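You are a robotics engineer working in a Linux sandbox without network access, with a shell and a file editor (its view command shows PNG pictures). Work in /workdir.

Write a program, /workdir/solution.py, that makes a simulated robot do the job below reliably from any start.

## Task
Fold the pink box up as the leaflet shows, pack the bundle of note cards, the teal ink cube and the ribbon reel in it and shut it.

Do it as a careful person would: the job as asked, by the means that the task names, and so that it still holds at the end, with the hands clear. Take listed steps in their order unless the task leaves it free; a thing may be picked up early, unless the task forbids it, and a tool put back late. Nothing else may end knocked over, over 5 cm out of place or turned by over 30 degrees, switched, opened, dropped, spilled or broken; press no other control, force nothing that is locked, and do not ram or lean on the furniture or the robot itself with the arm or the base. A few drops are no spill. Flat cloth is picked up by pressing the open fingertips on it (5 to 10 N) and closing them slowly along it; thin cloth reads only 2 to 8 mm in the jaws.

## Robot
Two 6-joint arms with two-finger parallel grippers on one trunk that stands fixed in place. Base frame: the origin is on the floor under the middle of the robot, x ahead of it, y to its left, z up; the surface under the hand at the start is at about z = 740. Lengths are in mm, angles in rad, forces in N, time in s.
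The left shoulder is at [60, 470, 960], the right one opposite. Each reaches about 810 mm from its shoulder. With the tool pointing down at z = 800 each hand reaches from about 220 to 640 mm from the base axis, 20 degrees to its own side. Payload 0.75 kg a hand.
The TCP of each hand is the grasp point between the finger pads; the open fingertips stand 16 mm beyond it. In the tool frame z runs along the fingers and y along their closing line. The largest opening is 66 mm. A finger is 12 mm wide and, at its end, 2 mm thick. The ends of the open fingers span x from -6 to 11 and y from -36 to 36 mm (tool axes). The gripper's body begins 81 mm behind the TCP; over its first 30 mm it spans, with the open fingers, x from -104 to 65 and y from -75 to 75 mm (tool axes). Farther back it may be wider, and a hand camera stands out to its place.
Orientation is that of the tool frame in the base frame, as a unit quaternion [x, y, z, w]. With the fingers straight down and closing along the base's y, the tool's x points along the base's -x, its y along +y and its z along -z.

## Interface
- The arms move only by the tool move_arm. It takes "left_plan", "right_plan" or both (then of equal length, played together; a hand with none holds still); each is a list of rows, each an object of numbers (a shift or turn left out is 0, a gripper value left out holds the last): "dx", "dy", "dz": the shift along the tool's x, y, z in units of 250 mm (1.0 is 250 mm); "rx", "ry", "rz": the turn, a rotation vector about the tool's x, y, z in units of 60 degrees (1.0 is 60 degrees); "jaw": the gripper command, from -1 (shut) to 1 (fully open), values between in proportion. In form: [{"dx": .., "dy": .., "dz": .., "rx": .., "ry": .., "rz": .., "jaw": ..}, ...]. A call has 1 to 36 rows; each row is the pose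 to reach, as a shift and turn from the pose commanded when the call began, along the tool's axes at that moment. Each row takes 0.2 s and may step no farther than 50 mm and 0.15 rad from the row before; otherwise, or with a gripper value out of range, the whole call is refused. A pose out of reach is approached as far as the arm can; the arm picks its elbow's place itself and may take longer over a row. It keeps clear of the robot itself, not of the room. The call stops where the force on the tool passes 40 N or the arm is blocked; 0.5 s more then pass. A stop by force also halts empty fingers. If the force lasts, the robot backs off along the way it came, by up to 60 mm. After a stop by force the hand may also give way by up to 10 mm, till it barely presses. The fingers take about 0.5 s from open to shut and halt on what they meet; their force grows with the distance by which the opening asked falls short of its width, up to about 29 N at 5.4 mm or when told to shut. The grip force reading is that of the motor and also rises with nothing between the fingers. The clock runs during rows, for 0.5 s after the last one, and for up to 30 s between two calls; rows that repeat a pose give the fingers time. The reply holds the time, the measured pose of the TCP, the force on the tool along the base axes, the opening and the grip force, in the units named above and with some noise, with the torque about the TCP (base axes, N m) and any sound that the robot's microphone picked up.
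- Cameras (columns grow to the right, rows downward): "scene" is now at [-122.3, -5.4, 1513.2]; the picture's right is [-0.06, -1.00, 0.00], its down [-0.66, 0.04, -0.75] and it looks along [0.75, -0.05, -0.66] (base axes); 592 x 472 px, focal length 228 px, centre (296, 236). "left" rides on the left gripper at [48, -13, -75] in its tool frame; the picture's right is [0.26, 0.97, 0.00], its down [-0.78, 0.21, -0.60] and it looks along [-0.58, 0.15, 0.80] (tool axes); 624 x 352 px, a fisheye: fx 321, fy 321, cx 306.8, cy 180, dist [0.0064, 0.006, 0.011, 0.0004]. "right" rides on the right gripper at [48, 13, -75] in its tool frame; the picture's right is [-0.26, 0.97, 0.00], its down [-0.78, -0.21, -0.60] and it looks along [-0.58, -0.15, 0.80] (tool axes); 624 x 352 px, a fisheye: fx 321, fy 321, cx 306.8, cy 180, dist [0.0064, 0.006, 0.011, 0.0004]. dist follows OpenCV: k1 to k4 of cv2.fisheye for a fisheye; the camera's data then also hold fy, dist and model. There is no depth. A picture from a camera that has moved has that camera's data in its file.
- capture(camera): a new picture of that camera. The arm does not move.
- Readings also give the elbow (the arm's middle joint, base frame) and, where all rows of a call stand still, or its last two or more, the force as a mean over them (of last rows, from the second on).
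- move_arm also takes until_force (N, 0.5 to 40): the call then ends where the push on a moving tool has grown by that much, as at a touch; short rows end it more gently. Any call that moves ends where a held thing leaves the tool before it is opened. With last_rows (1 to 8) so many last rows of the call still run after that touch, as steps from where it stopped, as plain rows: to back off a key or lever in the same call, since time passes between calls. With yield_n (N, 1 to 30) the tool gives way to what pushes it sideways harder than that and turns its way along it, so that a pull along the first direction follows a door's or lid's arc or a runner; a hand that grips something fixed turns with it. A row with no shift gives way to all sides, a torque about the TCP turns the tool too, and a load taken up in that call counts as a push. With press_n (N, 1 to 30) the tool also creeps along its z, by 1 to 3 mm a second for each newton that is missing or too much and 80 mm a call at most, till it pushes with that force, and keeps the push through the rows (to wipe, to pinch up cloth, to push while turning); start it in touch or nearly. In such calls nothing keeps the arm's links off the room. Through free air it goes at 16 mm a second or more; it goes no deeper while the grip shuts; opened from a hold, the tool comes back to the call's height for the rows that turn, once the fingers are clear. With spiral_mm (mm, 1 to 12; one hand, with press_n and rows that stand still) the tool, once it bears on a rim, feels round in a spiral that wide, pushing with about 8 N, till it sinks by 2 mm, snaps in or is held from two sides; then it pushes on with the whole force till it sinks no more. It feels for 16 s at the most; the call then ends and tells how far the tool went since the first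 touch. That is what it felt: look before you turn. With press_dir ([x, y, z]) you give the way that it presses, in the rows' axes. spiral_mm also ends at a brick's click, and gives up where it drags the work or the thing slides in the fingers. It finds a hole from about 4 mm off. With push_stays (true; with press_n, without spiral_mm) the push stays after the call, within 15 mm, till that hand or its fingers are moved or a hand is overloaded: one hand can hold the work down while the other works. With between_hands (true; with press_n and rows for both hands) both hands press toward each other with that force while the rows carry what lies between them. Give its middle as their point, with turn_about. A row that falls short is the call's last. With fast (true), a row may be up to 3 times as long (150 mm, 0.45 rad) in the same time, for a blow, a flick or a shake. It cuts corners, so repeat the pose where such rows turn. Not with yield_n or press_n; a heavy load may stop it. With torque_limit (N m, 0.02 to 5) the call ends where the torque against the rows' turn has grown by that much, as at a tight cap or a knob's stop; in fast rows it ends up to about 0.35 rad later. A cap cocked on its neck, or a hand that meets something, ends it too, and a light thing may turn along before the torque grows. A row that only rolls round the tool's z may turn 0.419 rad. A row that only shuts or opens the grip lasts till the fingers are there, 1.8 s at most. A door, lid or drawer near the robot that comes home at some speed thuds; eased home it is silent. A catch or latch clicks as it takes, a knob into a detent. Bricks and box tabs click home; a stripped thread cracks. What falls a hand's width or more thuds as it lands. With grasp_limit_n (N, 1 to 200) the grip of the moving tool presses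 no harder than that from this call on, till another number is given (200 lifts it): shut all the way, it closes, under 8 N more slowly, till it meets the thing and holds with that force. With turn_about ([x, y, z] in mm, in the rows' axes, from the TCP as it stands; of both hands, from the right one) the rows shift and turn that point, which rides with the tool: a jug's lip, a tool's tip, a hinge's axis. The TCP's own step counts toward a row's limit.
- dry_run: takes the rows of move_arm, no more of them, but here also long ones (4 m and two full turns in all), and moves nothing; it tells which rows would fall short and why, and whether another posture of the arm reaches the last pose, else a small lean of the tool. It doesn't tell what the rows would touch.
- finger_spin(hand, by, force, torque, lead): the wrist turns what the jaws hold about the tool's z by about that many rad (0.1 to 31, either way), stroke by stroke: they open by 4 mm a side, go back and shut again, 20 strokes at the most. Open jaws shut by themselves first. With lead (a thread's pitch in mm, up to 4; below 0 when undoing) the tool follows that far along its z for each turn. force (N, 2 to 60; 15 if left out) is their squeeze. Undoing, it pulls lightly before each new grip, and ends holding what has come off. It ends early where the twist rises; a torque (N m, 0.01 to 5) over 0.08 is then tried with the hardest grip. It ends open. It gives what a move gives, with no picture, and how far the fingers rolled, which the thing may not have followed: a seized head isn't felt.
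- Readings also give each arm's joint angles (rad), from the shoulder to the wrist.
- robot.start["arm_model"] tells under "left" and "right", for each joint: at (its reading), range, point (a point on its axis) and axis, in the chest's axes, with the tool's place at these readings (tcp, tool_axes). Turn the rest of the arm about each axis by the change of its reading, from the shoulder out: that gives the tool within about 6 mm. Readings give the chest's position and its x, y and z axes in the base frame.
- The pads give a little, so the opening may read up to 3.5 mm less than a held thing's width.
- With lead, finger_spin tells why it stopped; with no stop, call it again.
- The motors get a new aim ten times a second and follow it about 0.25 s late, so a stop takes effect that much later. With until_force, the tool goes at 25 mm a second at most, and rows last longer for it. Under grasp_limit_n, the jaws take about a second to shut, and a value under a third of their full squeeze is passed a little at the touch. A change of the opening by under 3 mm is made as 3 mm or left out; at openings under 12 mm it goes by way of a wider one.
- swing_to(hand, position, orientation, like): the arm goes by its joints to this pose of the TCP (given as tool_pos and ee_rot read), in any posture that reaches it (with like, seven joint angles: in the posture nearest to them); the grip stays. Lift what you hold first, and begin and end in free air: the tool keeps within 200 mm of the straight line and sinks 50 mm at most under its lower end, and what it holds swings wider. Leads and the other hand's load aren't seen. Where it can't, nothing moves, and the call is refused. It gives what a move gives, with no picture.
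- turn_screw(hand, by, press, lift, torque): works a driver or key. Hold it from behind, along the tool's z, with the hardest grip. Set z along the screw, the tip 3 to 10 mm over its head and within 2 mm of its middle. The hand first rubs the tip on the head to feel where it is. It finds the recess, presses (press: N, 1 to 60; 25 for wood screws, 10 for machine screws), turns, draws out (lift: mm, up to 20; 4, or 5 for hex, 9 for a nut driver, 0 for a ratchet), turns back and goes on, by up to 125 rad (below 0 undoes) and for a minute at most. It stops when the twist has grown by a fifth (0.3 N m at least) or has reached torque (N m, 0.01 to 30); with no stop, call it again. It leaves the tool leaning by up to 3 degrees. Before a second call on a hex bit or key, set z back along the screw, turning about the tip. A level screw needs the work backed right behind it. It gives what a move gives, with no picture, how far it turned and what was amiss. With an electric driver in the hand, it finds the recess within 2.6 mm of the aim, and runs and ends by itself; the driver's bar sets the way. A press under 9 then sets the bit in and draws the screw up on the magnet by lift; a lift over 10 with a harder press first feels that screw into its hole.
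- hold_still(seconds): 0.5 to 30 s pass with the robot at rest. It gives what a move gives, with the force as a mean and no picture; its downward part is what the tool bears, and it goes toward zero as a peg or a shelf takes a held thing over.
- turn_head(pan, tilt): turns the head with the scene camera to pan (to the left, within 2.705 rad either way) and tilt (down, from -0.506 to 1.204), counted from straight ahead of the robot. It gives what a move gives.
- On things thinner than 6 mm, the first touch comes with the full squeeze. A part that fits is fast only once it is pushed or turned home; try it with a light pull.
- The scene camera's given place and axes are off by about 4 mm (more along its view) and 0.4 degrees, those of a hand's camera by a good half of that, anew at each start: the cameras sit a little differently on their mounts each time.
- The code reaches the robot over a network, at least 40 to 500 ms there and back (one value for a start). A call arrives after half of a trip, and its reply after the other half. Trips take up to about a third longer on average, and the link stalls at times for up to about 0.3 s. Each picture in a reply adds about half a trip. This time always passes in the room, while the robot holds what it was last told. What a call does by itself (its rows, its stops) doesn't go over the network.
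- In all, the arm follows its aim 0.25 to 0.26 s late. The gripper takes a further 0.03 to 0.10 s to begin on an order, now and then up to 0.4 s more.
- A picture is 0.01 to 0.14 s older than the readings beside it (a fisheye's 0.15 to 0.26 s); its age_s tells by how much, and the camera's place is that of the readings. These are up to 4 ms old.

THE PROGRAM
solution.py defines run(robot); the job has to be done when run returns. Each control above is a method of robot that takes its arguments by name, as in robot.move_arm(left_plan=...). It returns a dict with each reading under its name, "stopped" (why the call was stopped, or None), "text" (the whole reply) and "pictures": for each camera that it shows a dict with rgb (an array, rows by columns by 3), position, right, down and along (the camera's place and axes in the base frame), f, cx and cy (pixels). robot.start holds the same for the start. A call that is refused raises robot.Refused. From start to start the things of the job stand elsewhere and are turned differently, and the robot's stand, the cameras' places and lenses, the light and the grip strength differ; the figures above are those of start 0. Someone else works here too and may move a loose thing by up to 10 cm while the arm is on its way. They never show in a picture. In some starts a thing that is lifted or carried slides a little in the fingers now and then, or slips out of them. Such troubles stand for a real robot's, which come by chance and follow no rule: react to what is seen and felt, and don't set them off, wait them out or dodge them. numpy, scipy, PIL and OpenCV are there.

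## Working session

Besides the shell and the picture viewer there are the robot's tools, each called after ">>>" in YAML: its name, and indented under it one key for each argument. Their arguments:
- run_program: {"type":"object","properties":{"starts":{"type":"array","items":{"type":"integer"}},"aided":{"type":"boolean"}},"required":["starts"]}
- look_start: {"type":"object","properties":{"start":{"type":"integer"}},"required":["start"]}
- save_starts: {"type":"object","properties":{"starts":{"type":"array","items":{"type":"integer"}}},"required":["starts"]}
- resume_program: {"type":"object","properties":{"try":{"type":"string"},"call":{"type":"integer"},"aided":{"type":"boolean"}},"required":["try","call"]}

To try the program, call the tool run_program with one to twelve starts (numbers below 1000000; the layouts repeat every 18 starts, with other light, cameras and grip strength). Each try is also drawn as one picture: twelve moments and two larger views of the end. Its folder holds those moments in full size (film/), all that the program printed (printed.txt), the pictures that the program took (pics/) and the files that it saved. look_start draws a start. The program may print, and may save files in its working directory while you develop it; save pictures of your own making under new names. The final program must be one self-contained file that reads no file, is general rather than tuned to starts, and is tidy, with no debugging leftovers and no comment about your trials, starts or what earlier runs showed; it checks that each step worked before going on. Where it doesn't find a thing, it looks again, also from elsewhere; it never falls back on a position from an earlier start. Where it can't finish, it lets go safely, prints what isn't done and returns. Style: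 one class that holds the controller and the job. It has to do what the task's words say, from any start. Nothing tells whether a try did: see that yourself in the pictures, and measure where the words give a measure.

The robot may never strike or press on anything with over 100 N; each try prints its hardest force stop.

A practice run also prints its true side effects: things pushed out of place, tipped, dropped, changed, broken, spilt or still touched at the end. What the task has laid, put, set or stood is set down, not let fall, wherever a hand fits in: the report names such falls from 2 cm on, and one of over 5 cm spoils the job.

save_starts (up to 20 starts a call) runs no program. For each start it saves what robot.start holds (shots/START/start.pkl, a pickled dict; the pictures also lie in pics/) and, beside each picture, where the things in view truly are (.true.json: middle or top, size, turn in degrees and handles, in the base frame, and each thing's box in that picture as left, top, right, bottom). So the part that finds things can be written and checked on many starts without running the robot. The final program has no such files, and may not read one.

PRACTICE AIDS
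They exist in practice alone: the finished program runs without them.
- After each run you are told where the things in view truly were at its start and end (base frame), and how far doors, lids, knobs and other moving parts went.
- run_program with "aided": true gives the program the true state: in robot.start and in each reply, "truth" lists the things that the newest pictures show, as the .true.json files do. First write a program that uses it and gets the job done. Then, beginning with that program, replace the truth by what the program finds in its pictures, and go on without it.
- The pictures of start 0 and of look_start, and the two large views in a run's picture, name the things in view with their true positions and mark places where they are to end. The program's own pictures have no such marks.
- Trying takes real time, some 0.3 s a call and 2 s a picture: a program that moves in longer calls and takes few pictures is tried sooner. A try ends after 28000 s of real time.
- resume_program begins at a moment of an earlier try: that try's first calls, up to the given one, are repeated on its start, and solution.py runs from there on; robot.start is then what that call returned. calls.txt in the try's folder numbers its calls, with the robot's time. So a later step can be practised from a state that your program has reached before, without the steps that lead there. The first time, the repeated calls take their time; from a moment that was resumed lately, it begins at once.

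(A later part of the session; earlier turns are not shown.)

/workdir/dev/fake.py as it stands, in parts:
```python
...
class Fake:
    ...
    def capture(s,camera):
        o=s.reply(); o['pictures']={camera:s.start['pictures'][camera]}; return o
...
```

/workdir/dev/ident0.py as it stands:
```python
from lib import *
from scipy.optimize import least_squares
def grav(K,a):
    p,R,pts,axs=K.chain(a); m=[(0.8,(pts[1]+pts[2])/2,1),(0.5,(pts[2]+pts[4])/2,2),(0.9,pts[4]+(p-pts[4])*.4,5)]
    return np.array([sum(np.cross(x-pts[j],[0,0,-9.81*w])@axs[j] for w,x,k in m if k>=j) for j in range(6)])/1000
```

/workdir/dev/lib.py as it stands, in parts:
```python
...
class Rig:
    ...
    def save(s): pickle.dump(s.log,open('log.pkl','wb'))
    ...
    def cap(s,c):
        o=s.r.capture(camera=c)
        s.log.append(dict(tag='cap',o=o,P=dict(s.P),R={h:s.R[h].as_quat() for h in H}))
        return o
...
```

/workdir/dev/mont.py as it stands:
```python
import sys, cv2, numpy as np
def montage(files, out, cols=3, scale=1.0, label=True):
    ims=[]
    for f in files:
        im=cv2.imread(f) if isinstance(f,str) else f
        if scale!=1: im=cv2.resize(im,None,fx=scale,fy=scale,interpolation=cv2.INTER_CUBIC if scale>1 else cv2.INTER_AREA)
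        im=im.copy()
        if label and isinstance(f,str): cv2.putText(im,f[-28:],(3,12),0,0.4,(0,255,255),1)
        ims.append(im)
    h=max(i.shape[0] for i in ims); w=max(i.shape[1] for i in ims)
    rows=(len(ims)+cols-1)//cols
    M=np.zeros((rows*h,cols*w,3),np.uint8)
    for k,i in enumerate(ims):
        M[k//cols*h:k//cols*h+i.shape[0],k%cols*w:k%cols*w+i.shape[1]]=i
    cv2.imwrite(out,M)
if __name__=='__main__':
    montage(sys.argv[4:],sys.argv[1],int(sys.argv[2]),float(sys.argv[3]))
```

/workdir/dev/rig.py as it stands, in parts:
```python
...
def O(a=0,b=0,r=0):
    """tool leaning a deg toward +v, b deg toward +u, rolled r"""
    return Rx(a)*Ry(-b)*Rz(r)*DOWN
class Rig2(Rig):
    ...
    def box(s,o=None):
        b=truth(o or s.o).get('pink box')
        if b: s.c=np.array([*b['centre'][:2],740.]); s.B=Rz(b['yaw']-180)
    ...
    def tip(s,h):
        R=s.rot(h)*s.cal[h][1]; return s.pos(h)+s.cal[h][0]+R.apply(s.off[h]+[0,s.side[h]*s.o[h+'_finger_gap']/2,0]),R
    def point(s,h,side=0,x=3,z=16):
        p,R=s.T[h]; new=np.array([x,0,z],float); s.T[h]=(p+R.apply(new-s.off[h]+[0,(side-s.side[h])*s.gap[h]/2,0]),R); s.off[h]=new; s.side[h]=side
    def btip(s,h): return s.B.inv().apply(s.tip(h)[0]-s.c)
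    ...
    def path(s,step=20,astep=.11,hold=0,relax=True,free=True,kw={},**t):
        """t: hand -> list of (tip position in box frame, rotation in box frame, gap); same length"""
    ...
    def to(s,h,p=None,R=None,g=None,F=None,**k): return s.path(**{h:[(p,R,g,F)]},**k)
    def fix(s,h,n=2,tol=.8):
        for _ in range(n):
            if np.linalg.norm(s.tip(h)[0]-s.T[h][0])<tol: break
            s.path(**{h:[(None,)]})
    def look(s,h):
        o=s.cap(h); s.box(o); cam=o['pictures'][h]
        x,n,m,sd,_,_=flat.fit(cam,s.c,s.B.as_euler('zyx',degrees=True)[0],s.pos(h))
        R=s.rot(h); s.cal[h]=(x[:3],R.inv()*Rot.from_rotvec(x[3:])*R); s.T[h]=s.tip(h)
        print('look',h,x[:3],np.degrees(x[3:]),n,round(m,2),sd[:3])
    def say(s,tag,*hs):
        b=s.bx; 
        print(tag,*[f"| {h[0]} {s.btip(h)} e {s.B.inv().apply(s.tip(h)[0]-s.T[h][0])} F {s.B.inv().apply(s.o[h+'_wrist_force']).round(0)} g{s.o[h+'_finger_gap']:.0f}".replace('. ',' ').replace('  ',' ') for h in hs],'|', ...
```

View /workdir/start0/pics/000_scene.png

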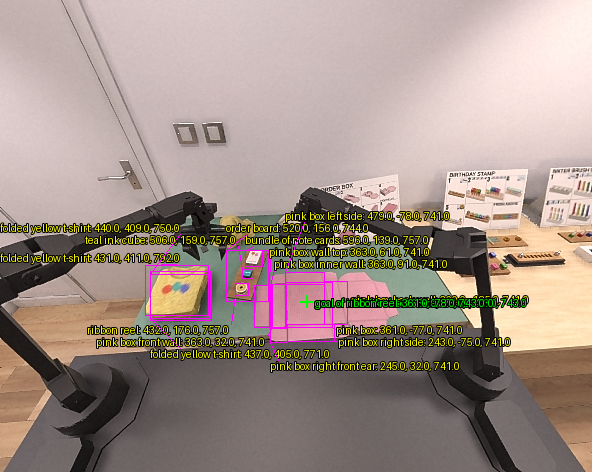

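```bash
cd /workdir; cat > solution.py <<'E'
import sys; sys.path.insert(0,'/workdir/dev')
from rig import *
def run(robot):
    g=Rig2(robot)
    try: job(g)
    finally: g.save()
Z=(0,0,0)
def job(g):
    l,r=H
    g.path(left=[((0,100,120),O(-35,0,-90),0)],right=[((0,-250,130),O(0,0,0),66)])
    g.look(r); g.look(l)
    g.to(l,(0,60,12),O(-35,0,-90),0)
    g.to(l,(0,60,2),F=(0,-3,-26),step=3); g.say('hold',l)
    g.point(r,side=-1)
    for a,N,u in ((62,8,-40),(62,18,-13),(50,18,13),(35,18,40)):
        g.box()
        g.to(r,(u,-345,40),O(a,0,0),66,F=Z)
        g.to(r,(u,-345,6),step=8); g.fix(r)
        g.to(r,(u,-343,0),F=(0,0,-N),step=3,relax=False); g.say(f'down {a} {N}',r)
        for k in range(1,7):
            g.to(r,(u,-337+4*k,0),F=(0,4*k,-N),step=3,relax=False); g.say(k,r)
            if g.o['stopped'] or g.ang['lf']>1 or g.ang['l']>1: break
        g.cap(r)
        p=g.btip(r)
        g.to(r,p+[0,0,12],F=(0,2,0),step=3); g.say('lift',r); g.cap(r)
        g.to(r,p+[0,-40,12],F=Z); g.say('back',r)
E
python3 dev/fake.py 4
```

```text
fake done 59 calls 85 s
```

>>> run_program:
  starts: [4]
  aided: true

```text
start 4: the program ran to its end; ended at 80 s after 53 calls; force stops 4, the hardest at 45 N; side effects: order box is still touched; picture: runs/030_start4/film.png
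truly, at the start (base frame, mm): pink box middle [409.0, -77.0, 741.0], turned -179.0 degrees; bundle of note cards middle [350.0, 214.0, 757.0], turned 105.0 degrees; pink box inside top [409.0, -79.0, 743.0], turned -179.0 degrees; teal ink cube middle [439.0, 238.0, 757.0], turned 105.0 degrees; ribbon reel middle [512.0, 258.0, 757.0], turned 105.0 degrees; folded yellow t-shirt middle [431.0, 461.0, 792.0], turned -90.0 degrees; folded yellow t-shirt middle [437.0, 455.0, 771.0], turned -89.0 degrees; order board middle [425.0, 235.0, 744.0], turned 105.0 degrees; pink box right side middle [291.0, -79.0, 741.0], turned to 0.0 degrees (shut 90.0, open 0.0); pink box right front ear middle [289.0, 28.0, 741.0], turned to -0.0 degrees (shut 90.0, open 0.0); folded yellow t-shirt middle [440.0, 459.0, 750.0], turned -91.0 degrees; pink box front wall middle [407.0, 31.0, 741.0], turned to -0.0 degrees (shut 90.0, open 0.0); pink box right back ear middle [293.0, -187.0, 741.0], turned to 0.0 degrees (shut 90.0, open 0.0); pink box wall top middle [406.0, 61.0, 741.0], turned to -0.0 degrees (shut 90.0, open 0.0); pink box inner wall middle [406.0, 91.0, 741.0], turned to -0.0 degrees (shut 90.0, open 0.0); pink box back wall middle [411.0, -185.0, 741.0], turned to -0.0 degrees (shut 90.0, open 0.0)
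truly, at the end (base frame, mm): pink box middle [411.0, -39.0, 741.0], turned 176.0 degrees; bundle of note cards middle [350.0, 214.0, 757.0], turned 105.0 degrees; pink box inside top [411.0, -41.0, 743.0], turned 176.0 degrees; teal ink cube middle [439.0, 238.0, 757.0], turned 105.0 degrees; ribbon reel middle [512.0, 258.0, 757.0], turned 105.0 degrees; pink box front wall middle [419.0, 69.0, 742.0], turned to 0.0 degrees (shut 90.0, open 0.0); pink box lid flap middle [388.0, -348.0, 741.0], turned to 0.0 degrees (shut 90.0, open 0.0); pink box wall top middle [421.0, 99.0, 742.0], turned to -0.0 degrees (shut 90.0, open 0.0); pink box right side middle [293.0, -30.0, 742.0], turned to 0.0 degrees (shut 90.0, open 0.0); pink box left side middle [529.0, -48.0, 742.0], turned to 0.0 degrees (shut 90.0, open 0.0); pink box inner wall middle [423.0, 128.0, 742.0], turned to -0.0 degrees (shut 90.0, open 0.0); pink box right front ear middle [301.0, 77.0, 742.0], turned to 0.0 degrees (shut 90.0, open 0.0); pink box left front ear middle [537.0, 59.0, 742.0], turned to 0.0 degrees (shut 90.0, open 0.0); pink box back wall middle [403.0, -147.0, 741.0], turned to 0.0 degrees (shut 90.0, open 0.0); pink box lid middle [395.0, -250.0, 741.0], turned to -0.0 degrees (shut 90.0, open 0.0); pink box left lid wing middle [502.0, -261.0, 742.0], turned to 0.0 degrees (shut 90.0, open 0.0)
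truly, parts that move: pink box right side turns from 90 (shut) to 0 (open) degrees: 0 at the start, 0 to 0 on the way, 0 at the end; pink box right front ear turns from 90 (shut) to 0 (open) degrees: -0 at the start, -0 to -0 on the way, 0 at the end; pink box front wall turns from 90 (shut) to 0 (open) degrees: -0 at the start, -0 to -0 on the way, 0 at the end; pink box right back ear turns from 90 (shut) to 0 (open) degrees: 0 at the start, 0 to 0 on the way, 0 at the end; pink box wall top turns from 90 (shut) to 0 (open) degrees: -0 at the start, -0 to -0 on the way, -0 at the end; pink box inner wall turns from 90 (shut) to 0 (open) degrees: -0 at the start, -0 to -0 on the way, -0 at the end; pink box back wall turns from 90 (shut) to 0 (open) degrees: -0 at the start, -0 to -0 on the way, 0 at the end; pink box lid turns from 90 (shut) to 0 (open) degrees: 0 at the start, 0 to 0 on the way, -0 at the end
 -48 742 -4  
6 | r [ -43.7 -294.1  1.6] e [-3.7 18.9 1.6] F [ 8 -4 -8.] g66 | 411 -40 741 -4  
lift | r [ -41.4 -291.9  15.9] e [2.3 2.1 2.4] F [-3 2 -1.] g66 | 411 -39 741 -4  
back | r [ -41.8 -333.2  15 ] e [1.9 0.9 1.4] F [ 5 -2 -5.] g66 | 411 -39 741 -4  
down 62 18 | r [ -13.4 -344.9  0.7] e [-0.4 -1.9 0.7] F [-6 -4 22.] g63 | 411 -39 741 -4  
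1 | r [ -12.5 -342.9  0.8] e [ 0.5 -9.9 0.8] F [ -1 -23 22.] g64 | 411 -39 741 -4  
STOPPED stopped in row 3 (right hand): the force on the tool passed its limit at 40 N (the readings are from after the stop); the commanded pose is now the measured one
  !! stopped in row 3 (right hand): the force on the tool passed its limit at 40 N (the readings are from after the stop); the commanded pose is now the measured one
2 | r [ -12.3 -341.8  0.9] e [0 0 0.] F [0 1 1.] g65 | 411 -39 741 -4  
lift | r [ -10 -341.7  15.2] e [2.2 0.1 2.2] F [-1 0 -2.] g66 | 411 -39 741 -4  
back | r [ -9.4 -381.9  16.7] e [ 2.8 -0.1 3.7] F [-4 2 -0.] g66 | 411 -39 741 -4  
down 50 18 | r [ 11.7 -345.8  0.2] e [-1.3 -2.8 0.2] F [-9 -5 22.] g64 | 411 -39 741 -4  
1 | r [ 11.9 -345.7  0.2] e [ -1.1 -12.7  0.2] F [ -1 -23 25.] g64 | 411 -39 741 -4  
STOPPED stopped in row 3 (right hand): the force on the tool passed its limit at 45 N (the readings are from after the stop); the commanded pose is now the measured one
  !! stopped in row 3 (right hand): the force on the tool passed its limit at 45 N (the readings are from after the stop); the commanded pose is now the measured one
2 | r [ 11.8 -345.4  0.4] e [0 0 0.] F [-2 -0 4.] g65 | 411 -39 741 -4  
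lift | r [ 15 -343.8  15.8] e [3.3 1.6 3.5] F [ 2 -0 -4.] g66 | 411 -39 741 -4  
back | r [ 14.8 -385.4  17.5] e [3.1 0 5.2] F [-5 2 -0.] g66 | 411 -39 741 -4  
down 35 18 | r [ 39.5 -346.5  -1 ] e [-0.5 -3.5 -1 ] F [-13 -5 21.] g64 | 411 -39 741 -4  
1 | r [ 39.9 -346.4  -1 ] e [ -0.1 -13.4 -1 ] F [ -9 -21 27.] g66 | 411 -39 741 -4  
STOPPED stopped in row 3 (right hand): the force on the tool passed its limit at 43 N (the readings are from after the stop); the commanded pose is now the measured one
  !! stopped in row 3 (right hand): the force on the tool passed its limit at 43 N (the readings are from after the stop); the commanded pose is now the measured one
2 | r [ 39.6 -346.3  -0.7] e [0 0 0.] F [ 1 -1 2.] g65 | 411 -39 741 -4  
lift | r [ 42.1 -344  15.7] e [2.6 2.3 4.5] F [ 0 -0 -3.] g66 | 411 -39 741 -4  
back | r [ 41.5 -385.5  15.6] e [2 0.8 4.3] F [ 3 1 -2.] g66 | 411 -39 741 -4
```

```bash
cd /workdir; head -14 runs/030_start4/printed.txt; ls runs/030_start4/pics; python3 dev/mont.py dev/v/m.png 2 1 runs/030_start4/pics/*right.png
```

```text
look right [-1.7 -2.1 -3.5] [-0.6 -1.1  0.6] 61 0.09 [4.2 3.2 3.2]
look left [-3.  -6.2 -0.3] [-0.3 -2.9 -2.4] 107 0.05 [0.9 1.2 0.3]
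STOPPED stopped in row 9 (left hand): the force on the tool passed its limit at 40 N (the readings are from after the stop); the commanded pose is now the measured one
  !! stopped in row 9 (left hand): the force on the tool passed its limit at 40 N (the readings are from after the stop); the commanded pose is now the measured one
hold | l [ 0.8 61.7 5.8] e [0 0 0.] F [-1 1 -1.] g0 | 410 -78 741 1  
down 62 8 | r [ -40.2 -343.3  0.8] e [-0.2 -0.3 0.8] F [-10 -1 16.] g64 | 410 -78 741 1  
1 | r [ -37.5 -332.1  0.9] e [2.5 0.9 0.9] F [ 6 -7 -5.] g66 | 409 -76 741 0  
2 | r [ -38.7 -322.3  1 ] e [1.3 6.7 1 ] F [ 1 -0 8.] g65 | 410 -66 741 -1  
3 | r [ -40.7 -316.1  1 ] e [-0.7 8.9 1 ] F [ 4 -4 -1.] g66 | 410 -61 741 -2  
4 | r [ -42.6 -309.4  1 ] e [-2.6 11.6 1 ] F [ 7 -5 -6.] g66 | 410 -54 741 -3  
5 | r [ -43.7 -302.5  1.1] e [-3.7 14.5 1.1] F [ 8 -4 -8.] g66 | 410 -48 742 -4  
6 | r [ -43.7 -294.1  1.6] e [-3.7 18.9 1.6] F [ 8 -4 -8.] g66 | 411 -40 741 -4  
lift | r [ -41.4 -291.9  15.9] e [2.3 2.1 2.4] F [-3 2 -1.] g66 | 411 -39 741 -4  
back | r [ -41.8 -333.2  15 ] e [1.9 0.9 1.4] F [ 5 -2 -5.] g66 | 411 -39 741 -4  
000_left.json
000_left.png
000_right.json
000_right.png
000_scene.json
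000_scene.png
002_right.json
002_right.png
004_left.json
004_left.png
022_right.json
022_right.png
024_right.json
024_right.png
036_right.json
036_right.png
038_right.json
038_right.png
049_right.json
049_right.png
052_right.json
052_right.png
063_right.json
063_right.png
065_right.json
065_right.png
```

View /workdir/dev/v/m.png

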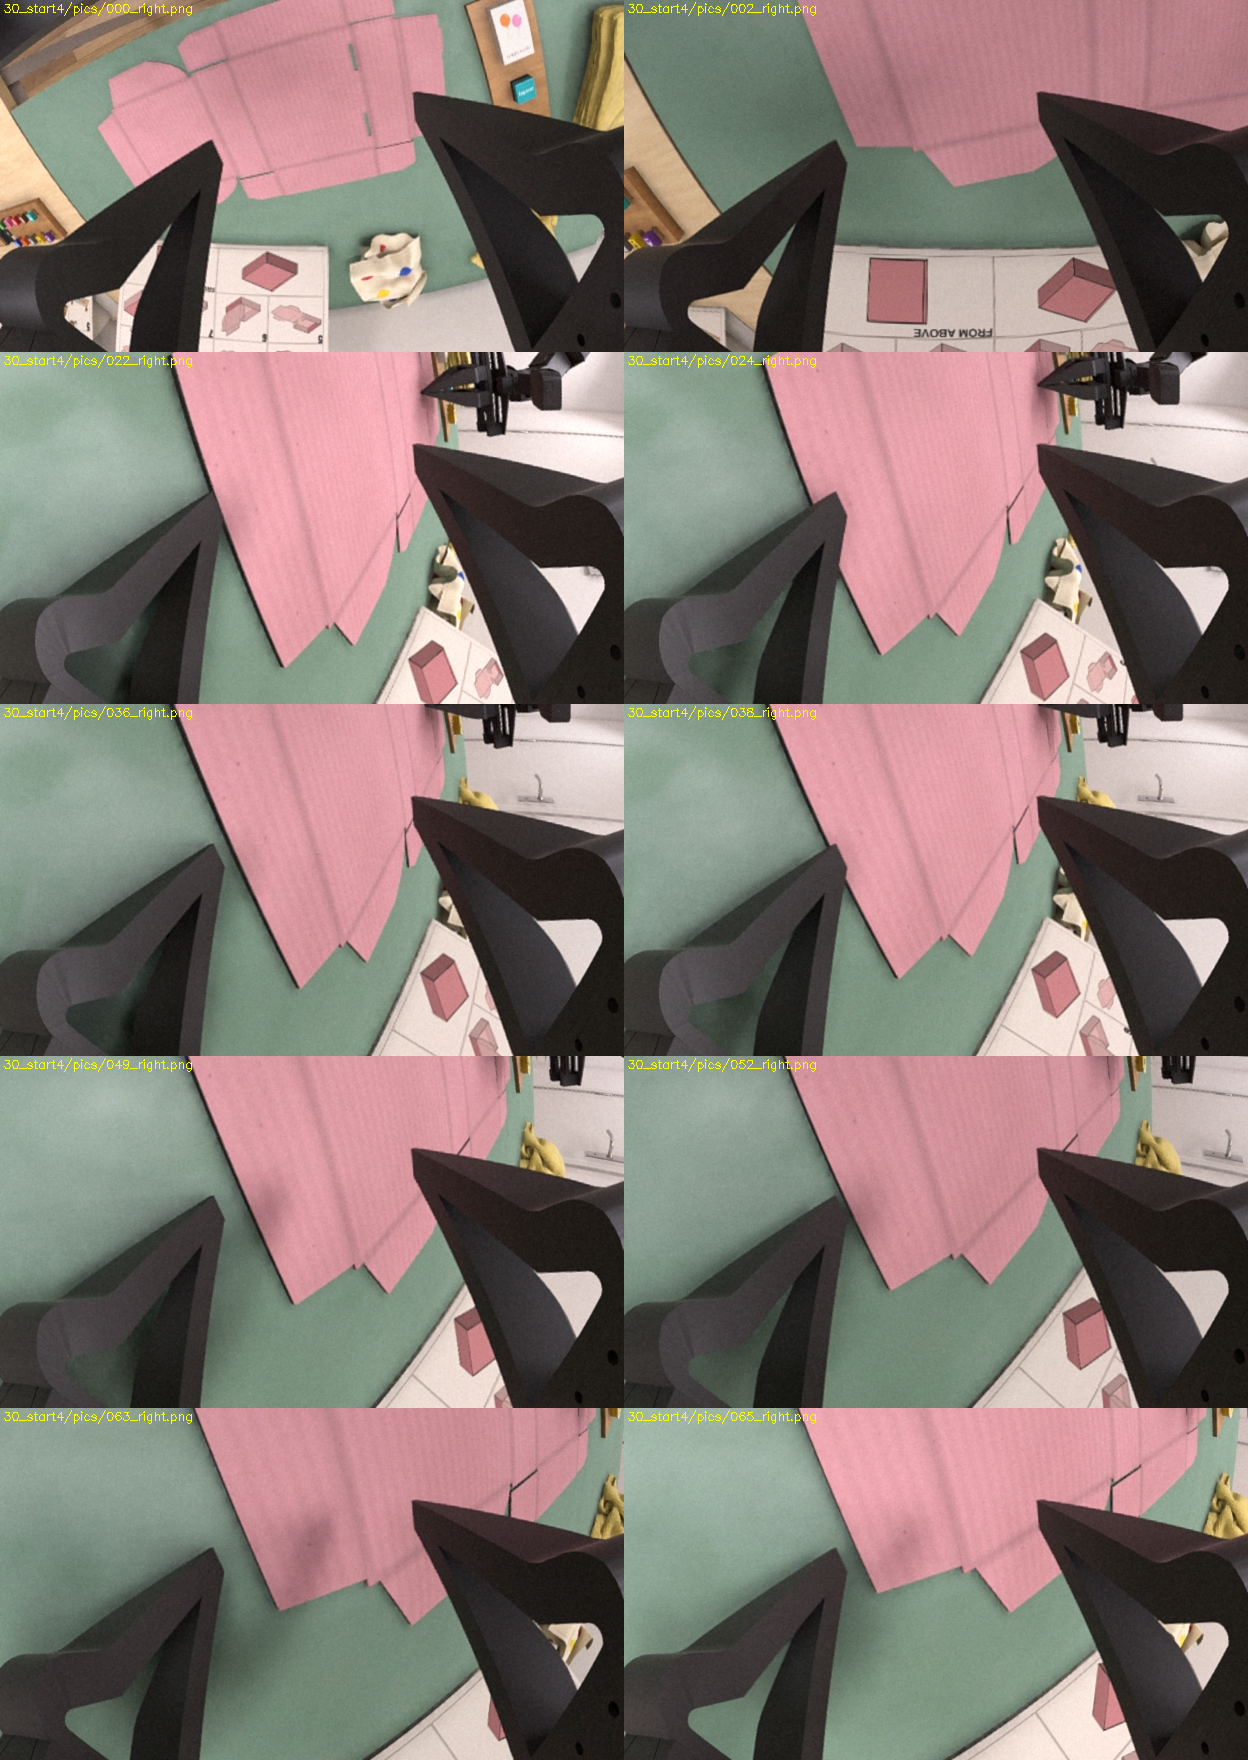

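```bash
cd /workdir; cat >> dev/rig.py <<'E'
    def land(s,h,u,v,R=None,g=None,z=0,N=6,top=12):
        """comes down on a surface of nominal height z and takes that as the height"""
        s.to(h,(u,v,z+top),R,g,F=(0,0,0)); s.fix(h,1,1.5)
        s.to(h,(u,v,z-1),F=(0,0,-N),step=3,relax=False)
        p=s.btip(h)
        if p[2]<z-.5: s.to(h,(u,v,p[2]-2),F=(0,0,-N),step=3,relax=False); p=s.btip(h)
        s.cal[h]=(s.cal[h][0]+[0,0,z-p[2]],s.cal[h][1]); s.T[h]=(s.tip(h)[0],s.T[h][1])
        return p[2]-z
E
cat > solution.py <<'E'
import sys; sys.path.insert(0,'/workdir/dev')
from rig import *
def run(robot):
    g=Rig2(robot)
    try: job(g)
    finally: g.save()
Z=(0,0,0)
def job(g):
    l,r=H
    g.path(left=[((0,100,120),O(-35,0,-90),0)],right=[((0,-300,160),O(0,0,0),66)])
    g.look(r); g.look(l)
    print(g.land(l,0,60,z=3))
    g.to(l,F=(0,0,-20),relax=False); g.say('hold',l)
    g.point(r,side=-1)
    for a,N,u in ((62,4,-30),(62,14,0),(45,14,30)):
        g.box()
        g.to(r,(u,-345,40),O(a,0,0),66,F=Z)
        print(g.land(r,u,-342,N=4))
        g.to(r,(u,-334,0),F=(0,5,-3),step=3,relax=False); g.say(f'down {a} {N}',r)
        for k in range(1,7):
            g.path(right=[((u,-333,0),None,None,(0,4*k+2,-N))],left=[(None,None,None,(0,-2.5*k,-20))],step=3,relax=False); g.say(k,r,l)
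            if g.o['stopped'] or g.ang['lf']>1 or g.ang['l']>1: break
        g.cap(r)
        p=g.btip(r)
        g.path(right=[(p,None,None,(0,4,0)),(p+[0,0,12],)],left=[(None,None,None,(0,0,-20)),(None,)],step=3); g.say('lift',r); g.cap(r)
        g.to(r,p+[0,-40,12],F=Z); g.say('back',r)
E
python3 dev/fake.py 4
```

```text
fake done 53 calls 76 s
```

>>> run_program:
  starts: [4]
  aided: true

```text
start 4: the program ran to its end; ended at 79 s after 53 calls; force stops 0; side effects: order box is still touched; picture: runs/031_start4/film.png
truly, at the start (base frame, mm): pink box middle [409.0, -77.0, 741.0], turned -179.0 degrees; bundle of note cards middle [350.0, 214.0, 757.0], turned 105.0 degrees; pink box inside top [409.0, -79.0, 743.0], turned -179.0 degrees; teal ink cube middle [439.0, 238.0, 757.0], turned 105.0 degrees; ribbon reel middle [512.0, 258.0, 757.0], turned 105.0 degrees; folded yellow t-shirt middle [431.0, 461.0, 792.0], turned -90.0 degrees; folded yellow t-shirt middle [437.0, 455.0, 771.0], turned -89.0 degrees; order board middle [425.0, 235.0, 744.0], turned 105.0 degrees; pink box right side middle [291.0, -79.0, 741.0], turned to 0.0 degrees (shut 90.0, open 0.0); pink box right front ear middle [289.0, 28.0, 741.0], turned to -0.0 degrees (shut 90.0, open 0.0); folded yellow t-shirt middle [440.0, 459.0, 750.0], turned -91.0 degrees; pink box front wall middle [407.0, 31.0, 741.0], turned to -0.0 degrees (shut 90.0, open 0.0); pink box right back ear middle [293.0, -187.0, 741.0], turned to 0.0 degrees (shut 90.0, open 0.0); pink box wall top middle [406.0, 61.0, 741.0], turned to -0.0 degrees (shut 90.0, open 0.0); pink box inner wall middle [406.0, 91.0, 741.0], turned to -0.0 degrees (shut 90.0, open 0.0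); pink box back wall middle [411.0, -185.0, 741.0], turned to -0.0 degrees (shut 90.0, open 0.0)
truly, at the end (base frame, mm): pink box middle [405.0, -46.0, 741.0], turned 180.0 degrees; bundle of note cards middle [350.0, 214.0, 757.0], turned 105.0 degrees; pink box inside top [405.0, -48.0, 743.0], turned 180.0 degrees; teal ink cube middle [439.0, 238.0, 757.0], turned 105.0 degrees; ribbon reel middle [512.0, 258.0, 757.0], turned 105.0 degrees; pink box front wall middle [406.0, 62.0, 741.0], turned to 0.0 degrees (shut 90.0, open 0.0); pink box lid flap middle [403.0, -356.0, 742.0], turned to 0.2 degrees (shut 90.0, open 0.0); pink box wall top middle [406.0, 92.0, 742.0], turned to 0.0 degrees (shut 90.0, open 0.0); pink box right side middle [287.0, -45.0, 742.0], turned to 0.3 degrees (shut 90.0, open 0.0); pink box left side middle [523.0, -47.0, 742.0], turned to 0.2 degrees (shut 90.0, open 0.0); pink box inner wall middle [406.0, 121.0, 742.0], turned to 0.0 degrees (shut 90.0, open 0.0); pink box right front ear middle [288.0, 62.0, 742.0], turned to 0.3 degrees (shut 90.0, open 0.0); pink box left front ear middle [524.0, 60.0, 742.0], turned to 0.2 degrees (shut 90.0, open 0.0); pink box back wall middle [404.0, -154.0, 741.0], turned to 0.0 degrees (shut 90.0, open 0.0); pink box lid middle [403.0, -257.0, 742.0], turned to -0.0 degrees (shut 90.0, open 0.0); pink box left lid wing middle [511.0, -262.0, 742.0], turned to 0.1 degrees (shut 90.0, open 0.0)
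truly, parts that move: pink box right side turns from 90 (shut) to 0 (open) degrees: 0 at the start, 0 to 0.3 on the way, 0.3 at the end; pink box right front ear turns from 90 (shut) to 0 (open) degrees: -0 at the start, -0 to 0.3 on the way, 0.3 at the end; pink box front wall turns from 90 (shut) to 0 (open) degrees: -0 at the start, -0 to 0.1 on the way, 0 at the end; pink box right back ear turns from 90 (shut) to 0 (open) degrees: 0 at the start, 0 to 0 on the way, 0 at the end; pink box wall top turns from 90 (shut) to 0 (open) degrees: -0 at the start, -0 to -0 on the way, 0 at the end; pink box inner wall turns from 90 (shut) to 0 (open) degrees: -0 at the start, -0 to -0 on the way, 0 at the end; pink box back wall turns from 90 (shut) to 0 (open) degrees: -0 at the start, -0 to -0 on the way, 0 at the end; pink box lid flap turns from 90 (shut) to 0 (open) degrees: 0 at the start, 0 to 0.5 on the way, 0.2 at the end
741 0  
6 | r [ -29.9 -328.2  1.5] e [0.1 4.8 1.5] F [ 3 -19  4.] g66 | l [-0.7 58.6 3.1] e [-0.4 -1.3 0.1] F [ 1 10 15.] g0 | 407 -71 741 -1  
lift | r [ -30.3 -323.8  14.6] e [-0.4 4.4 1.1] F [-0 0 -2.] g66 | 406 -65 741 -1  
back | r [ -30.2 -366.8  13 ] e [-0.3 1.4 -0.5] F [-1 0 -2.] g66 | 406 -65 741 -1  
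0.015988294995736396
down 62 14 | r [  0.5 -334.6  0 ] e [ 0.5 -0.6 0 ] F [10 -8 -9.] g66 | 406 -65 741 -1  
1 | r [ -0.9 -334.7  -0.3] e [-0.9 -1.7 -0.3] F [-2 -7 13.] g65 | l [-1 49  2.5] e [-1.9 1 -0.5] F [-8 11 24.] g0 | 406 -65 741 -1  
2 | r [ -0.9 -334.6  -0.3] e [-0.9 -1.6 -0.3] F [ -3 -12 13.] g65 | l [-0.9 49  2.5] e [-1.7 1 -0.5] F [-10 13 22.] g0 | 406 -65 741 -1  
3 | r [ -1 -334.6  -0.2] e [-1 -1.6 -0.2] F [ -3 -15 12.] g66 | l [-0.9 48.8 2.7] e [-1.7 0.9 -0.3] F [-4 12 22.] g0 | 407 -65 741 -1  
4 | r [ -0.9 -334.5  -0.3] e [-0.9 -1.5 -0.3] F [ 1 -20 13.] g66 | l [-0.7 48.6 2.7] e [-1.5 0.7 -0.3] F [-7 16 22.] g0 | 407 -65 741 -1  
5 | r [ -0.6 -333  -0.1] e [-0.6 0 -0.1] F [ -7 -19 14.] g66 | l [-0.3 47.5 2.7] e [-1.2 -0.4 -0.3] F [-9 18 20.] g0 | 407 -63 741 -1  
6 | r [ -0.6 -332.1  0 ] e [-0.6 0.9 0 ] F [ 2 -23  7.] g66 | l [-0.3 47.7 2.8] e [-1.2 -0.3 -0.2] F [-3 14 18.] g0 | 407 -63 741 -1  
lift | r [ -1.4 -328.8  12.8] e [-0.7 3.4 0.8] F [ 4 -1 -5.] g66 | 407 -59 741 -1  
back | r [ -0.8 -372.3  12.1] e [-0.1 -0.1 0.1] F [ 1 -1 -2.] g66 | 407 -59 741 -1  
-0.8000035187369576
down 45 14 | r [ 29.5 -335.4  0 ] e [-0.5 -1.4 0 ] F [ 8 -8 0.] g66 | 407 -59 741 -1  
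1 | r [ 29.6 -335.5  -0.1] e [-0.4 -2.5 -0.1] F [-6 -6 12.] g66 | l [-1.8 41.8 2.9] e [-1.8 -0.1 -0.1] F [-7 6 19.] g0 | 407 -59 741 -1  
2 | r [ 29.6 -334.9  -0 ] e [-0.4 -1.9 -0 ] F [ -5 -11 13.] g66 | l [-1.6 41.8 2.7] e [-1.6 -0.1 -0.3] F [ 0 4 20.] g0 | 407 -59 741 -1  
3 | r [ 29.8 -333.3  0.1] e [-0.2 -0.3 0.1] F [ -2 -15 12.] g66 | l [-1.6 41.9 2.7] e [-1.5 -0.1 -0.3] F [ 5 1 19.] g0 | 407 -59 741 -1  
4 | r [ 30.4 -332.5  -0 ] e [ 0.4 0.5 -0 ] F [ 4 -18  9.] g66 | l [-1.6 41.7 3.1] e [-1.6 -0.3 0.1] F [ 1 6 16.] g0 | 407 -58 741 -1  
5 | r [ 30.5 -332.2  -0 ] e [ 0.5 0.8 -0 ] F [ 1 -21  3.] g66 | l [-1.6 41.7 2.8] e [-1.6 -0.3 -0.2] F [ 3 8 16.] g0 | 407 -58 741 -1  
6 | r [ 28.8 -324.8  0.5] e [-1.2 8.2 0.5] F [ -6 -16  6.] g66 | l [-2.6 40.1 3.3] e [-2.6 -1.8 0.3] F [-1 11 15.] g0 | 406 -51 741 -1  
lift | r [ 28.7 -320.3  14.5] e [-0.1 4.5 2 ] F [ 3 0 -3.] g66 | 405 -46 741 0  
back | r [ 29.2 -364.4  11 ] e [ 0.4 0.4 -1.5] F [ 8 -3 -5.] g66 | 405 -46 741 0
```

```bash
cd /workdir; head -14 runs/031_start4/printed.txt; python3 - <<'E'
import cv2,glob,sys
sys.path.insert(0,'dev'); from mont import montage
fs=sorted(glob.glob('runs/031_start4/pics/*right.png'))[2:]
montage([cv2.imread(f)[90:230,150:290] for f in fs],'dev/v/m.png',3,3)
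E
```

```text
look right [ 0.6 -2.  -0.8] [-0.6 -0.1  0.4] 60 0.06 [4.  3.  5.1]
look left [-2.9 -6.  -0.5] [-0.3 -2.9 -2.4] 107 0.04 [0.9 1.2 0.3]
2.576250451504734
hold | l [-0.4 61  2.8] e [-0.2 1 -0.2] F [ 4 -6 12.] g0 | 409 -77 741 1  
3.5161502675038037
down 62 4 | r [ -30.2 -334.7  0.1] e [-0.2 -0.7 0.1] F [ 9 -10 -10.] g66 | 409 -77 741 1  
1 | r [ -28.9 -334  -0.1] e [ 1.1 -1 -0.1] F [ 3 -11  0.] g66 | l [-0.6 61.8 2.8] e [-0.4 1.8 -0.2] F [-8 8 20.] g0 | 409 -76 741 1  
2 | r [ -29.6 -333.9  0 ] e [ 0.4 -0.9 0 ] F [ -4 -11 -1.] g66 | l [-0.6 61.9 2.8] e [-0.4 2 -0.2] F [-8 12 22.] g0 | 409 -76 741 1  
3 | r [ -29.7 -333.8  0.1] e [ 0.3 -0.8 0.1] F [ 3 -17 -3.] g66 | l [-0.4 61.9 2.7] e [-0.2 2 -0.3] F [-5 15 24.] g0 | 409 -76 741 1  
4 | r [ -29.3 -332.5  0.4] e [0.7 0.5 0.4] F [ 4 -20 -1.] g66 | l [-0.3 61.6 2.8] e [-0.1 1.6 -0.2] F [-6 17 22.] g0 | 408 -76 741 0  
5 | r [ -28.5 -331.5  1.5] e [1.5 1.5 1.5] F [-10 -15  4.] g66 | l [-0.4 60.4 2.8] e [-0.1 0.4 -0.2] F [-4 16 20.] g0 | 408 -75 741 0  
6 | r [ -29.9 -328.2  1.5] e [0.1 4.8 1.5] F [ 3 -19  4.] g66 | l [-0.7 58.6 3.1] e [-0.4 -1.3 0.1] F [ 1 10 15.] g0 | 407 -71 741 -1  
lift | r [ -30.3 -323.8  14.6] e [-0.4 4.4 1.1] F [-0 0 -2.] g66 | 406 -65 741 -1  
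back | r [ -30.2 -366.8  13 ] e [-0.3 1.4 -0.5] F [-1 0 -2.] g66 | 406 -65 741 -1  
```

View /workdir/dev/v/m.png

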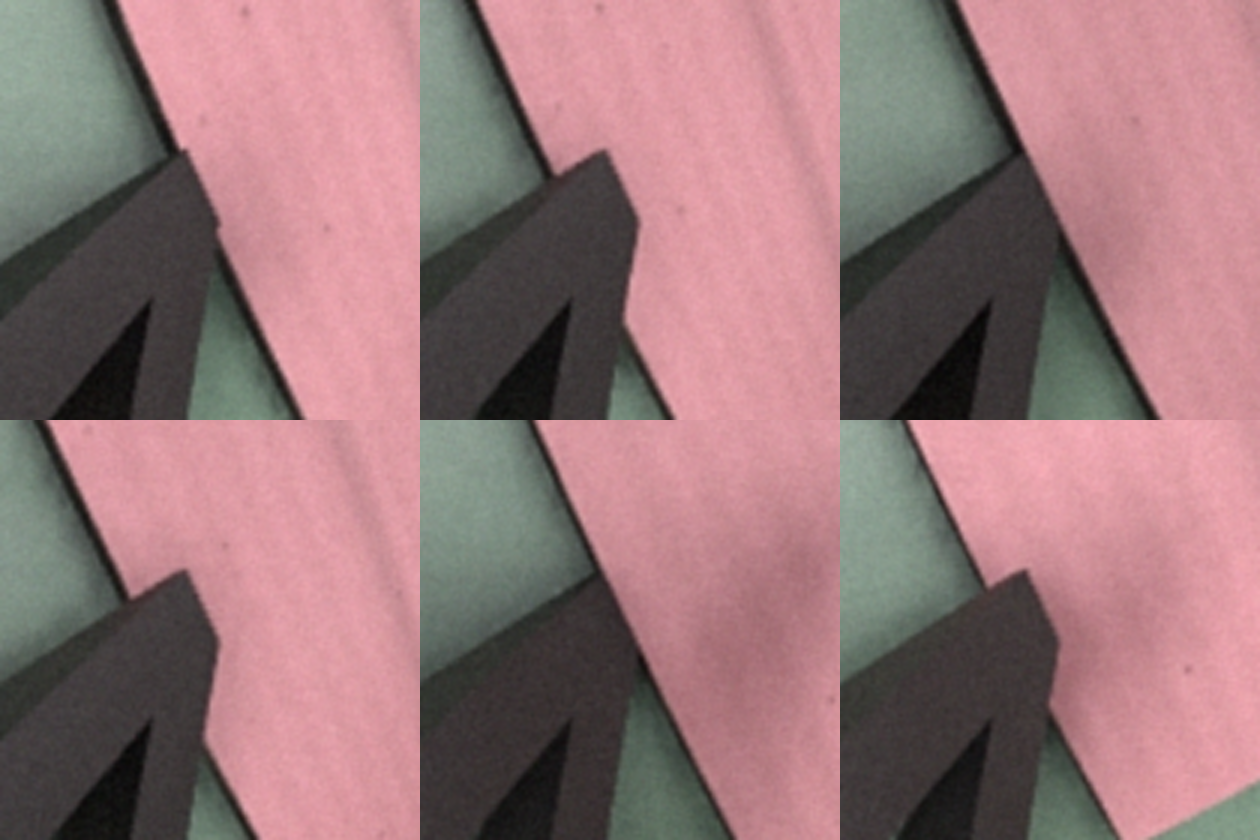

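```bash
cd /workdir; cat > solution.py <<'E'
import sys; sys.path.insert(0,'/workdir/dev')
from rig import *
def run(robot):
    g=Rig2(robot)
    try: job(g)
    finally: g.save()
Z=(0,0,0)
def job(g):
    l,r=H
    g.path(left=[((0,100,120),O(-35,0,-90),0)],right=[((0,-200,200),O(0,0,0),66)])
    g.look(r); g.look(l)
    print(g.land(l,0,-60,O(-45,0,-90),z=3))
    g.to(l,F=(0,0,-18),relax=False); g.say('hold',l)
    g.point(r,side=-1)
    P=9
    for top in (25,40,55):
        g.box()
        g.to(r,(0,-345,40),O(12,0,0),66,F=Z)
        print(g.land(r,0,-340,N=4))
        g.path(right=[((0,-333,0),None,None,(0,P+2,-3))],left=[(None,None,None,(0,-5,-18))],step=3,relax=False); g.say('push',r)
        for a in range(5,top+1,5):
            t=np.radians(a); L=240-a*.15
            g.to(r,(0,-93-L*np.cos(t),L*np.sin(t)),O(min(12+1.5*a,75+.3*a),0,0),F=(0,P*np.cos(t),-P*np.sin(t)+1.5),step=8,relax=False); g.say(a,r)
            if g.ang['l']+g.ang['bw']<a*.5: break
        g.cap(r)
        p=g.btip(r)
        g.path(right=[(p+[0,-40,20],None,None,Z)],left=[(None,None,None,(0,0,-18))]); g.say('off',r); g.cap(r)
        if g.ang['l']>2: break
    g.r.capture(camera='scene')
E
python3 dev/fake.py 4
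```

```text
fake done 36 calls 50 sSHORT left [ 401.  -111.3  707.1] 7.809676303764398
SHORT left [ 399.6 -114.2  706.7] 12.477440898157376
SHORT left [ 401.3 -112.4  705.3] 13.387347173231904
SHORT left [ 402.9 -110.5  703.9] 14.29289014285612
SHORT left [ 402.9 -110.5  703.9] 14.292890142856006
SHORT left [ 401.  -111.3  707.1] 7.814392410424766
SHORT left [ 399.6 -114.2  706.6] 12.538734871658558
SHORT left [ 401.3 -112.4  705.2] 13.449890805681024
SHORT left [ 402.9 -110.5  703.8] 14.35667368491294
SHORT left [ 402.9 -110.5  703.8] 14.356673684910877
SHORT left [ 401.  -111.3  707.1] 7.814390103563092
```

```bash
cd /workdir; sed -i 's/g.land(l,0,-60,O(-45,0,-90)/g.land(l,-10,-30,O(-50,0,-90)/' solution.py; python3 dev/fake.py 4
```

```text
fake done 36 calls 49 s
```

>>> run_program:
  starts: [4]
  aided: true

```text
start 4: the program ran to its end; ended at 74 s after 50 calls; force stops 0; side effects: order box is still touched; picture: runs/032_start4/film.png
truly, at the start (base frame, mm): pink box middle [409.0, -77.0, 741.0], turned -179.0 degrees; bundle of note cards middle [350.0, 214.0, 757.0], turned 105.0 degrees; pink box inside top [409.0, -79.0, 743.0], turned -179.0 degrees; teal ink cube middle [439.0, 238.0, 757.0], turned 105.0 degrees; ribbon reel middle [512.0, 258.0, 757.0], turned 105.0 degrees; folded yellow t-shirt middle [431.0, 461.0, 792.0], turned -90.0 degrees; folded yellow t-shirt middle [437.0, 455.0, 771.0], turned -89.0 degrees; order board middle [425.0, 235.0, 744.0], turned 105.0 degrees; pink box right side middle [291.0, -79.0, 741.0], turned to 0.0 degrees (shut 90.0, open 0.0); pink box right front ear middle [289.0, 28.0, 741.0], turned to -0.0 degrees (shut 90.0, open 0.0); folded yellow t-shirt middle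 [440.0, 459.0, 750.0], turned -91.0 degrees; pink box front wall middle [407.0, 31.0, 741.0], turned to -0.0 degrees (shut 90.0, open 0.0); pink box right back ear middle [293.0, -187.0, 741.0], turned to 0.0 degrees (shut 90.0, open 0.0); pink box wall top middle [406.0, 61.0, 741.0], turned to -0.0 degrees (shut 90.0, open 0.0); pink box inner wall middle [406.0, 91.0, 741.0], turned to -0.0 degrees (shut 90.0, open 0.0); pink box back wall middle [411.0, -185.0, 741.0], turned to -0.0 degrees (shut 90.0, open 0.0)
truly, at the end (base frame, mm): pink box middle [407.0, -39.0, 741.0], turned -179.0 degrees; bundle of note cards middle [350.0, 214.0, 757.0], turned 105.0 degrees; pink box inside top [407.0, -41.0, 743.0], turned -179.0 degrees; teal ink cube middle [439.0, 238.0, 757.0], turned 105.0 degrees; ribbon reel middle [512.0, 258.0, 757.0], turned 105.0 degrees; pink box back wall middle [410.0, -147.0, 745.0], turned to 8.6 degrees (shut 90.0, open 0.0); pink box right side middle [289.0, -42.0, 742.0], turned to 0.3 degrees (shut 90.0, open 0.0); pink box right back ear middle [292.0, -150.0, 742.0], turned to 0.2 degrees (shut 90.0, open 0.0); pink box left side middle [525.0, -37.0, 742.0], turned to 0.3 degrees (shut 90.0, open 0.0); pink box left back ear middle [528.0, -144.0, 742.0], turned to 0.3 degrees (shut 90.0, open 0.0); pink box front wall middle [405.0, 69.0, 742.0], turned to 0.4 degrees (shut 90.0, open 0.0); pink box lid middle [412.0, -250.0, 757.0], turned to -2.7 degrees (shut 90.0, open 0.0); pink box wall top middle [404.0, 99.0, 742.0], turned to -0.0 degrees (shut 90.0, open 0.0); pink box right front ear middle [287.0, 65.0, 742.0], turned to 0.3 degrees (shut 90.0, open 0.0); pink box right lid wing middle [305.0, -255.0, 757.0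], turned to 0.0 degrees (shut 90.0, open 0.0); pink box left front ear middle [523.0, 71.0, 742.0], turned to 0.4 degrees (shut 90.0, open 0.0)
truly, parts that move: pink box right side turns from 90 (shut) to 0 (open) degrees: 0 at the start, 0 to 0.4 on the way, 0.3 at the end; pink box right front ear turns from 90 (shut) to 0 (open) degrees: -0 at the start, -0 to 0.4 on the way, 0.3 at the end; pink box front wall turns from 90 (shut) to 0 (open) degrees: -0 at the start, -0 to 0.4 on the way, 0.4 at the end; pink box right back ear turns from 90 (shut) to 0 (open) degrees: 0 at the start, 0 to 0.2 on the way, 0.2 at the end; pink box wall top turns from 90 (shut) to 0 (open) degrees: -0 at the start, -0 to -0 on the way, -0 at the end; pink box inner wall turns from 90 (shut) to 0 (open) degrees: -0 at the start, -0 to -0 on the way, -0 at the end; pink box back wall turns from 90 (shut) to 0 (open) degrees: -0 at the start, -0 to 40.9 on the way, 8.6 at the end; pink box left front ear turns from 90 (shut) to 0 (open) degrees: -0 at the start, -0 to 0.4 on the way, 0.4 at the end
look right [-2.1 -5.  -4. ] [-0.1 -1.1  0.6] 110 0.07 [1.7 1.1 0.8]
look left [-3.1 -6.1 -0.4] [-0.3 -3.  -2.4] 107 0.06 [0.9 1.2 0.3]
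4.503212498786411
hold | l [ -7 -27.5  2.7] e [ 0.6 2.6 -0.3] F [-3 3 18.] g0 | 409 -77 741 1  
-3.669827107861238
push | r [  2.5 -324.5  1 ] e [2.5 8.5 1 ] F [-8 -9 4.] g66 | 408 -65 741 1  
5 | r [  1.4 -321.6  25.1] e [1.4 9.7 4.2] F [13 -2 -8.] g66 | 408 -63 741 1  l=3 bw=3
10 | r [ -0.8 -315.9  45.1] e [-0.8 12  3.7] F [ 2  1 -10.] g66 | 408 -63 741 1  
off | r [  0.8 -355.4  67.1] e [1.5 0.5 2 ] F [ 1 -0 -1.] g66 | 408 -63 741 1  
0.08272238914855734
push | r [ -0.1 -332   0.3] e [-0.1 1  0.3] F [ -9 -15 11.] g66 | 408 -58 741 1  
5 | r [ -0.7 -324.5  23.7] e [-0.7 6.9 2.8] F [ 6 -3 -9.] g66 | 408 -52 741 1  l=3 bw=3
10 | r [  0.4 -320.9  44.2] e [0.4 6.9 2.8] F [ 6 -2 -8.] g66 | 408 -52 741 1  l=6 bw=5 lf=1
15 | r [  1.4 -316.2  63.8] e [1.4 6.4 2.3] F [ 4 -4 -8.] g66 | 408 -51 741 1  l=9 bw=7 lf=2
20 | r [ -1.4 -306  82.7] e [-1.4 9.7 1.7] F [ 3 2 -8.] g66 | 408 -51 741 1  lf=1
off | r [ -2.4 -346.6 101.6] e [-1 -0.6 -1.1] F [ 1 0 -2.] g66 | 408 -51 741 1  lf=1
0.12253464997002084
push | r [  1.4 -330   0.3] e [1.4 3 0.3] F [-10 -12  4.] g66 | 407 -44 741 1  lf=1
5 | r [  1.6 -323.8  24.1] e [1.6 7.5 3.3] F [ 6 -2 -8.] g66 | 407 -40 741 1  l=4 bw=3 lf=1
10 | r [  2.3 -320.6  45.2] e [2.3 7.3 3.8] F [12 -2 -8.] g66 | 407 -40 741 1  l=6 bw=5 lf=1
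15 | r [  0.2 -314.1  65.4] e [0.2 8.5 3.9] F [ 6 0 -8.] g66 | 407 -39 741 1  l=8 bw=9 lf=1
20 | r [ -1.1 -307.9  83.4] e [-1.1 7.8 2.4] F [ 3 0 -9.] g66 | 407 -39 741 1  l=10 bw=12 lf=2
25 | r [ -2.2 -300  100.4] e [-2.2 7.2 0.6] F [-7 1 1.] g66 | 407 -39 741 1  l=12 bw=14 lf=2
30 | r [ -3.1 -291.5 115.4] e [-3.1 5.5 -2.4] F [-8 1 2.] g66 | 407 -39 741 1  l=14 bw=17 lf=3
35 | r [ -4.3 -281.6 131.1] e [-4.3 3.7 -3.6] F [-8 1 3.] g66 | 407 -39 741 1  l=13 bw=21 lf=3
40 | r [ -4 -270.4 145.5] e [-4  1.8 -4.9] F [-2 1 4.] g66 | 407 -39 741 1  l=13 bw=26 lf=3
45 | r [ -4.6 -255.8 159.2] e [-4.6 2.2 -5.7] F [ 2 -1 4.] g66 | 407 -39 741 1  l=13 bw=31 lf=2
50 | r [ -5.1 -240  171.4] e [-5.1 2.4 -6.8] F [ 2 -1 4.] g66 | 407 -39 741 1  l=13 bw=36 lf=2
55 | r [ -5.5 -224  182.2] e [-5.5 1.9 -7.6] F [ 2 -1 4.] g66 | 407 -39 741 1  l=12 bw=41 lf=2
off | r [ -6.4 -263.1 203 ] e [-0.9 0.9 0.7] F [-5 1 -1.] g66 | 407 -39 741 1  l=-3 bw=9 lf=2
```

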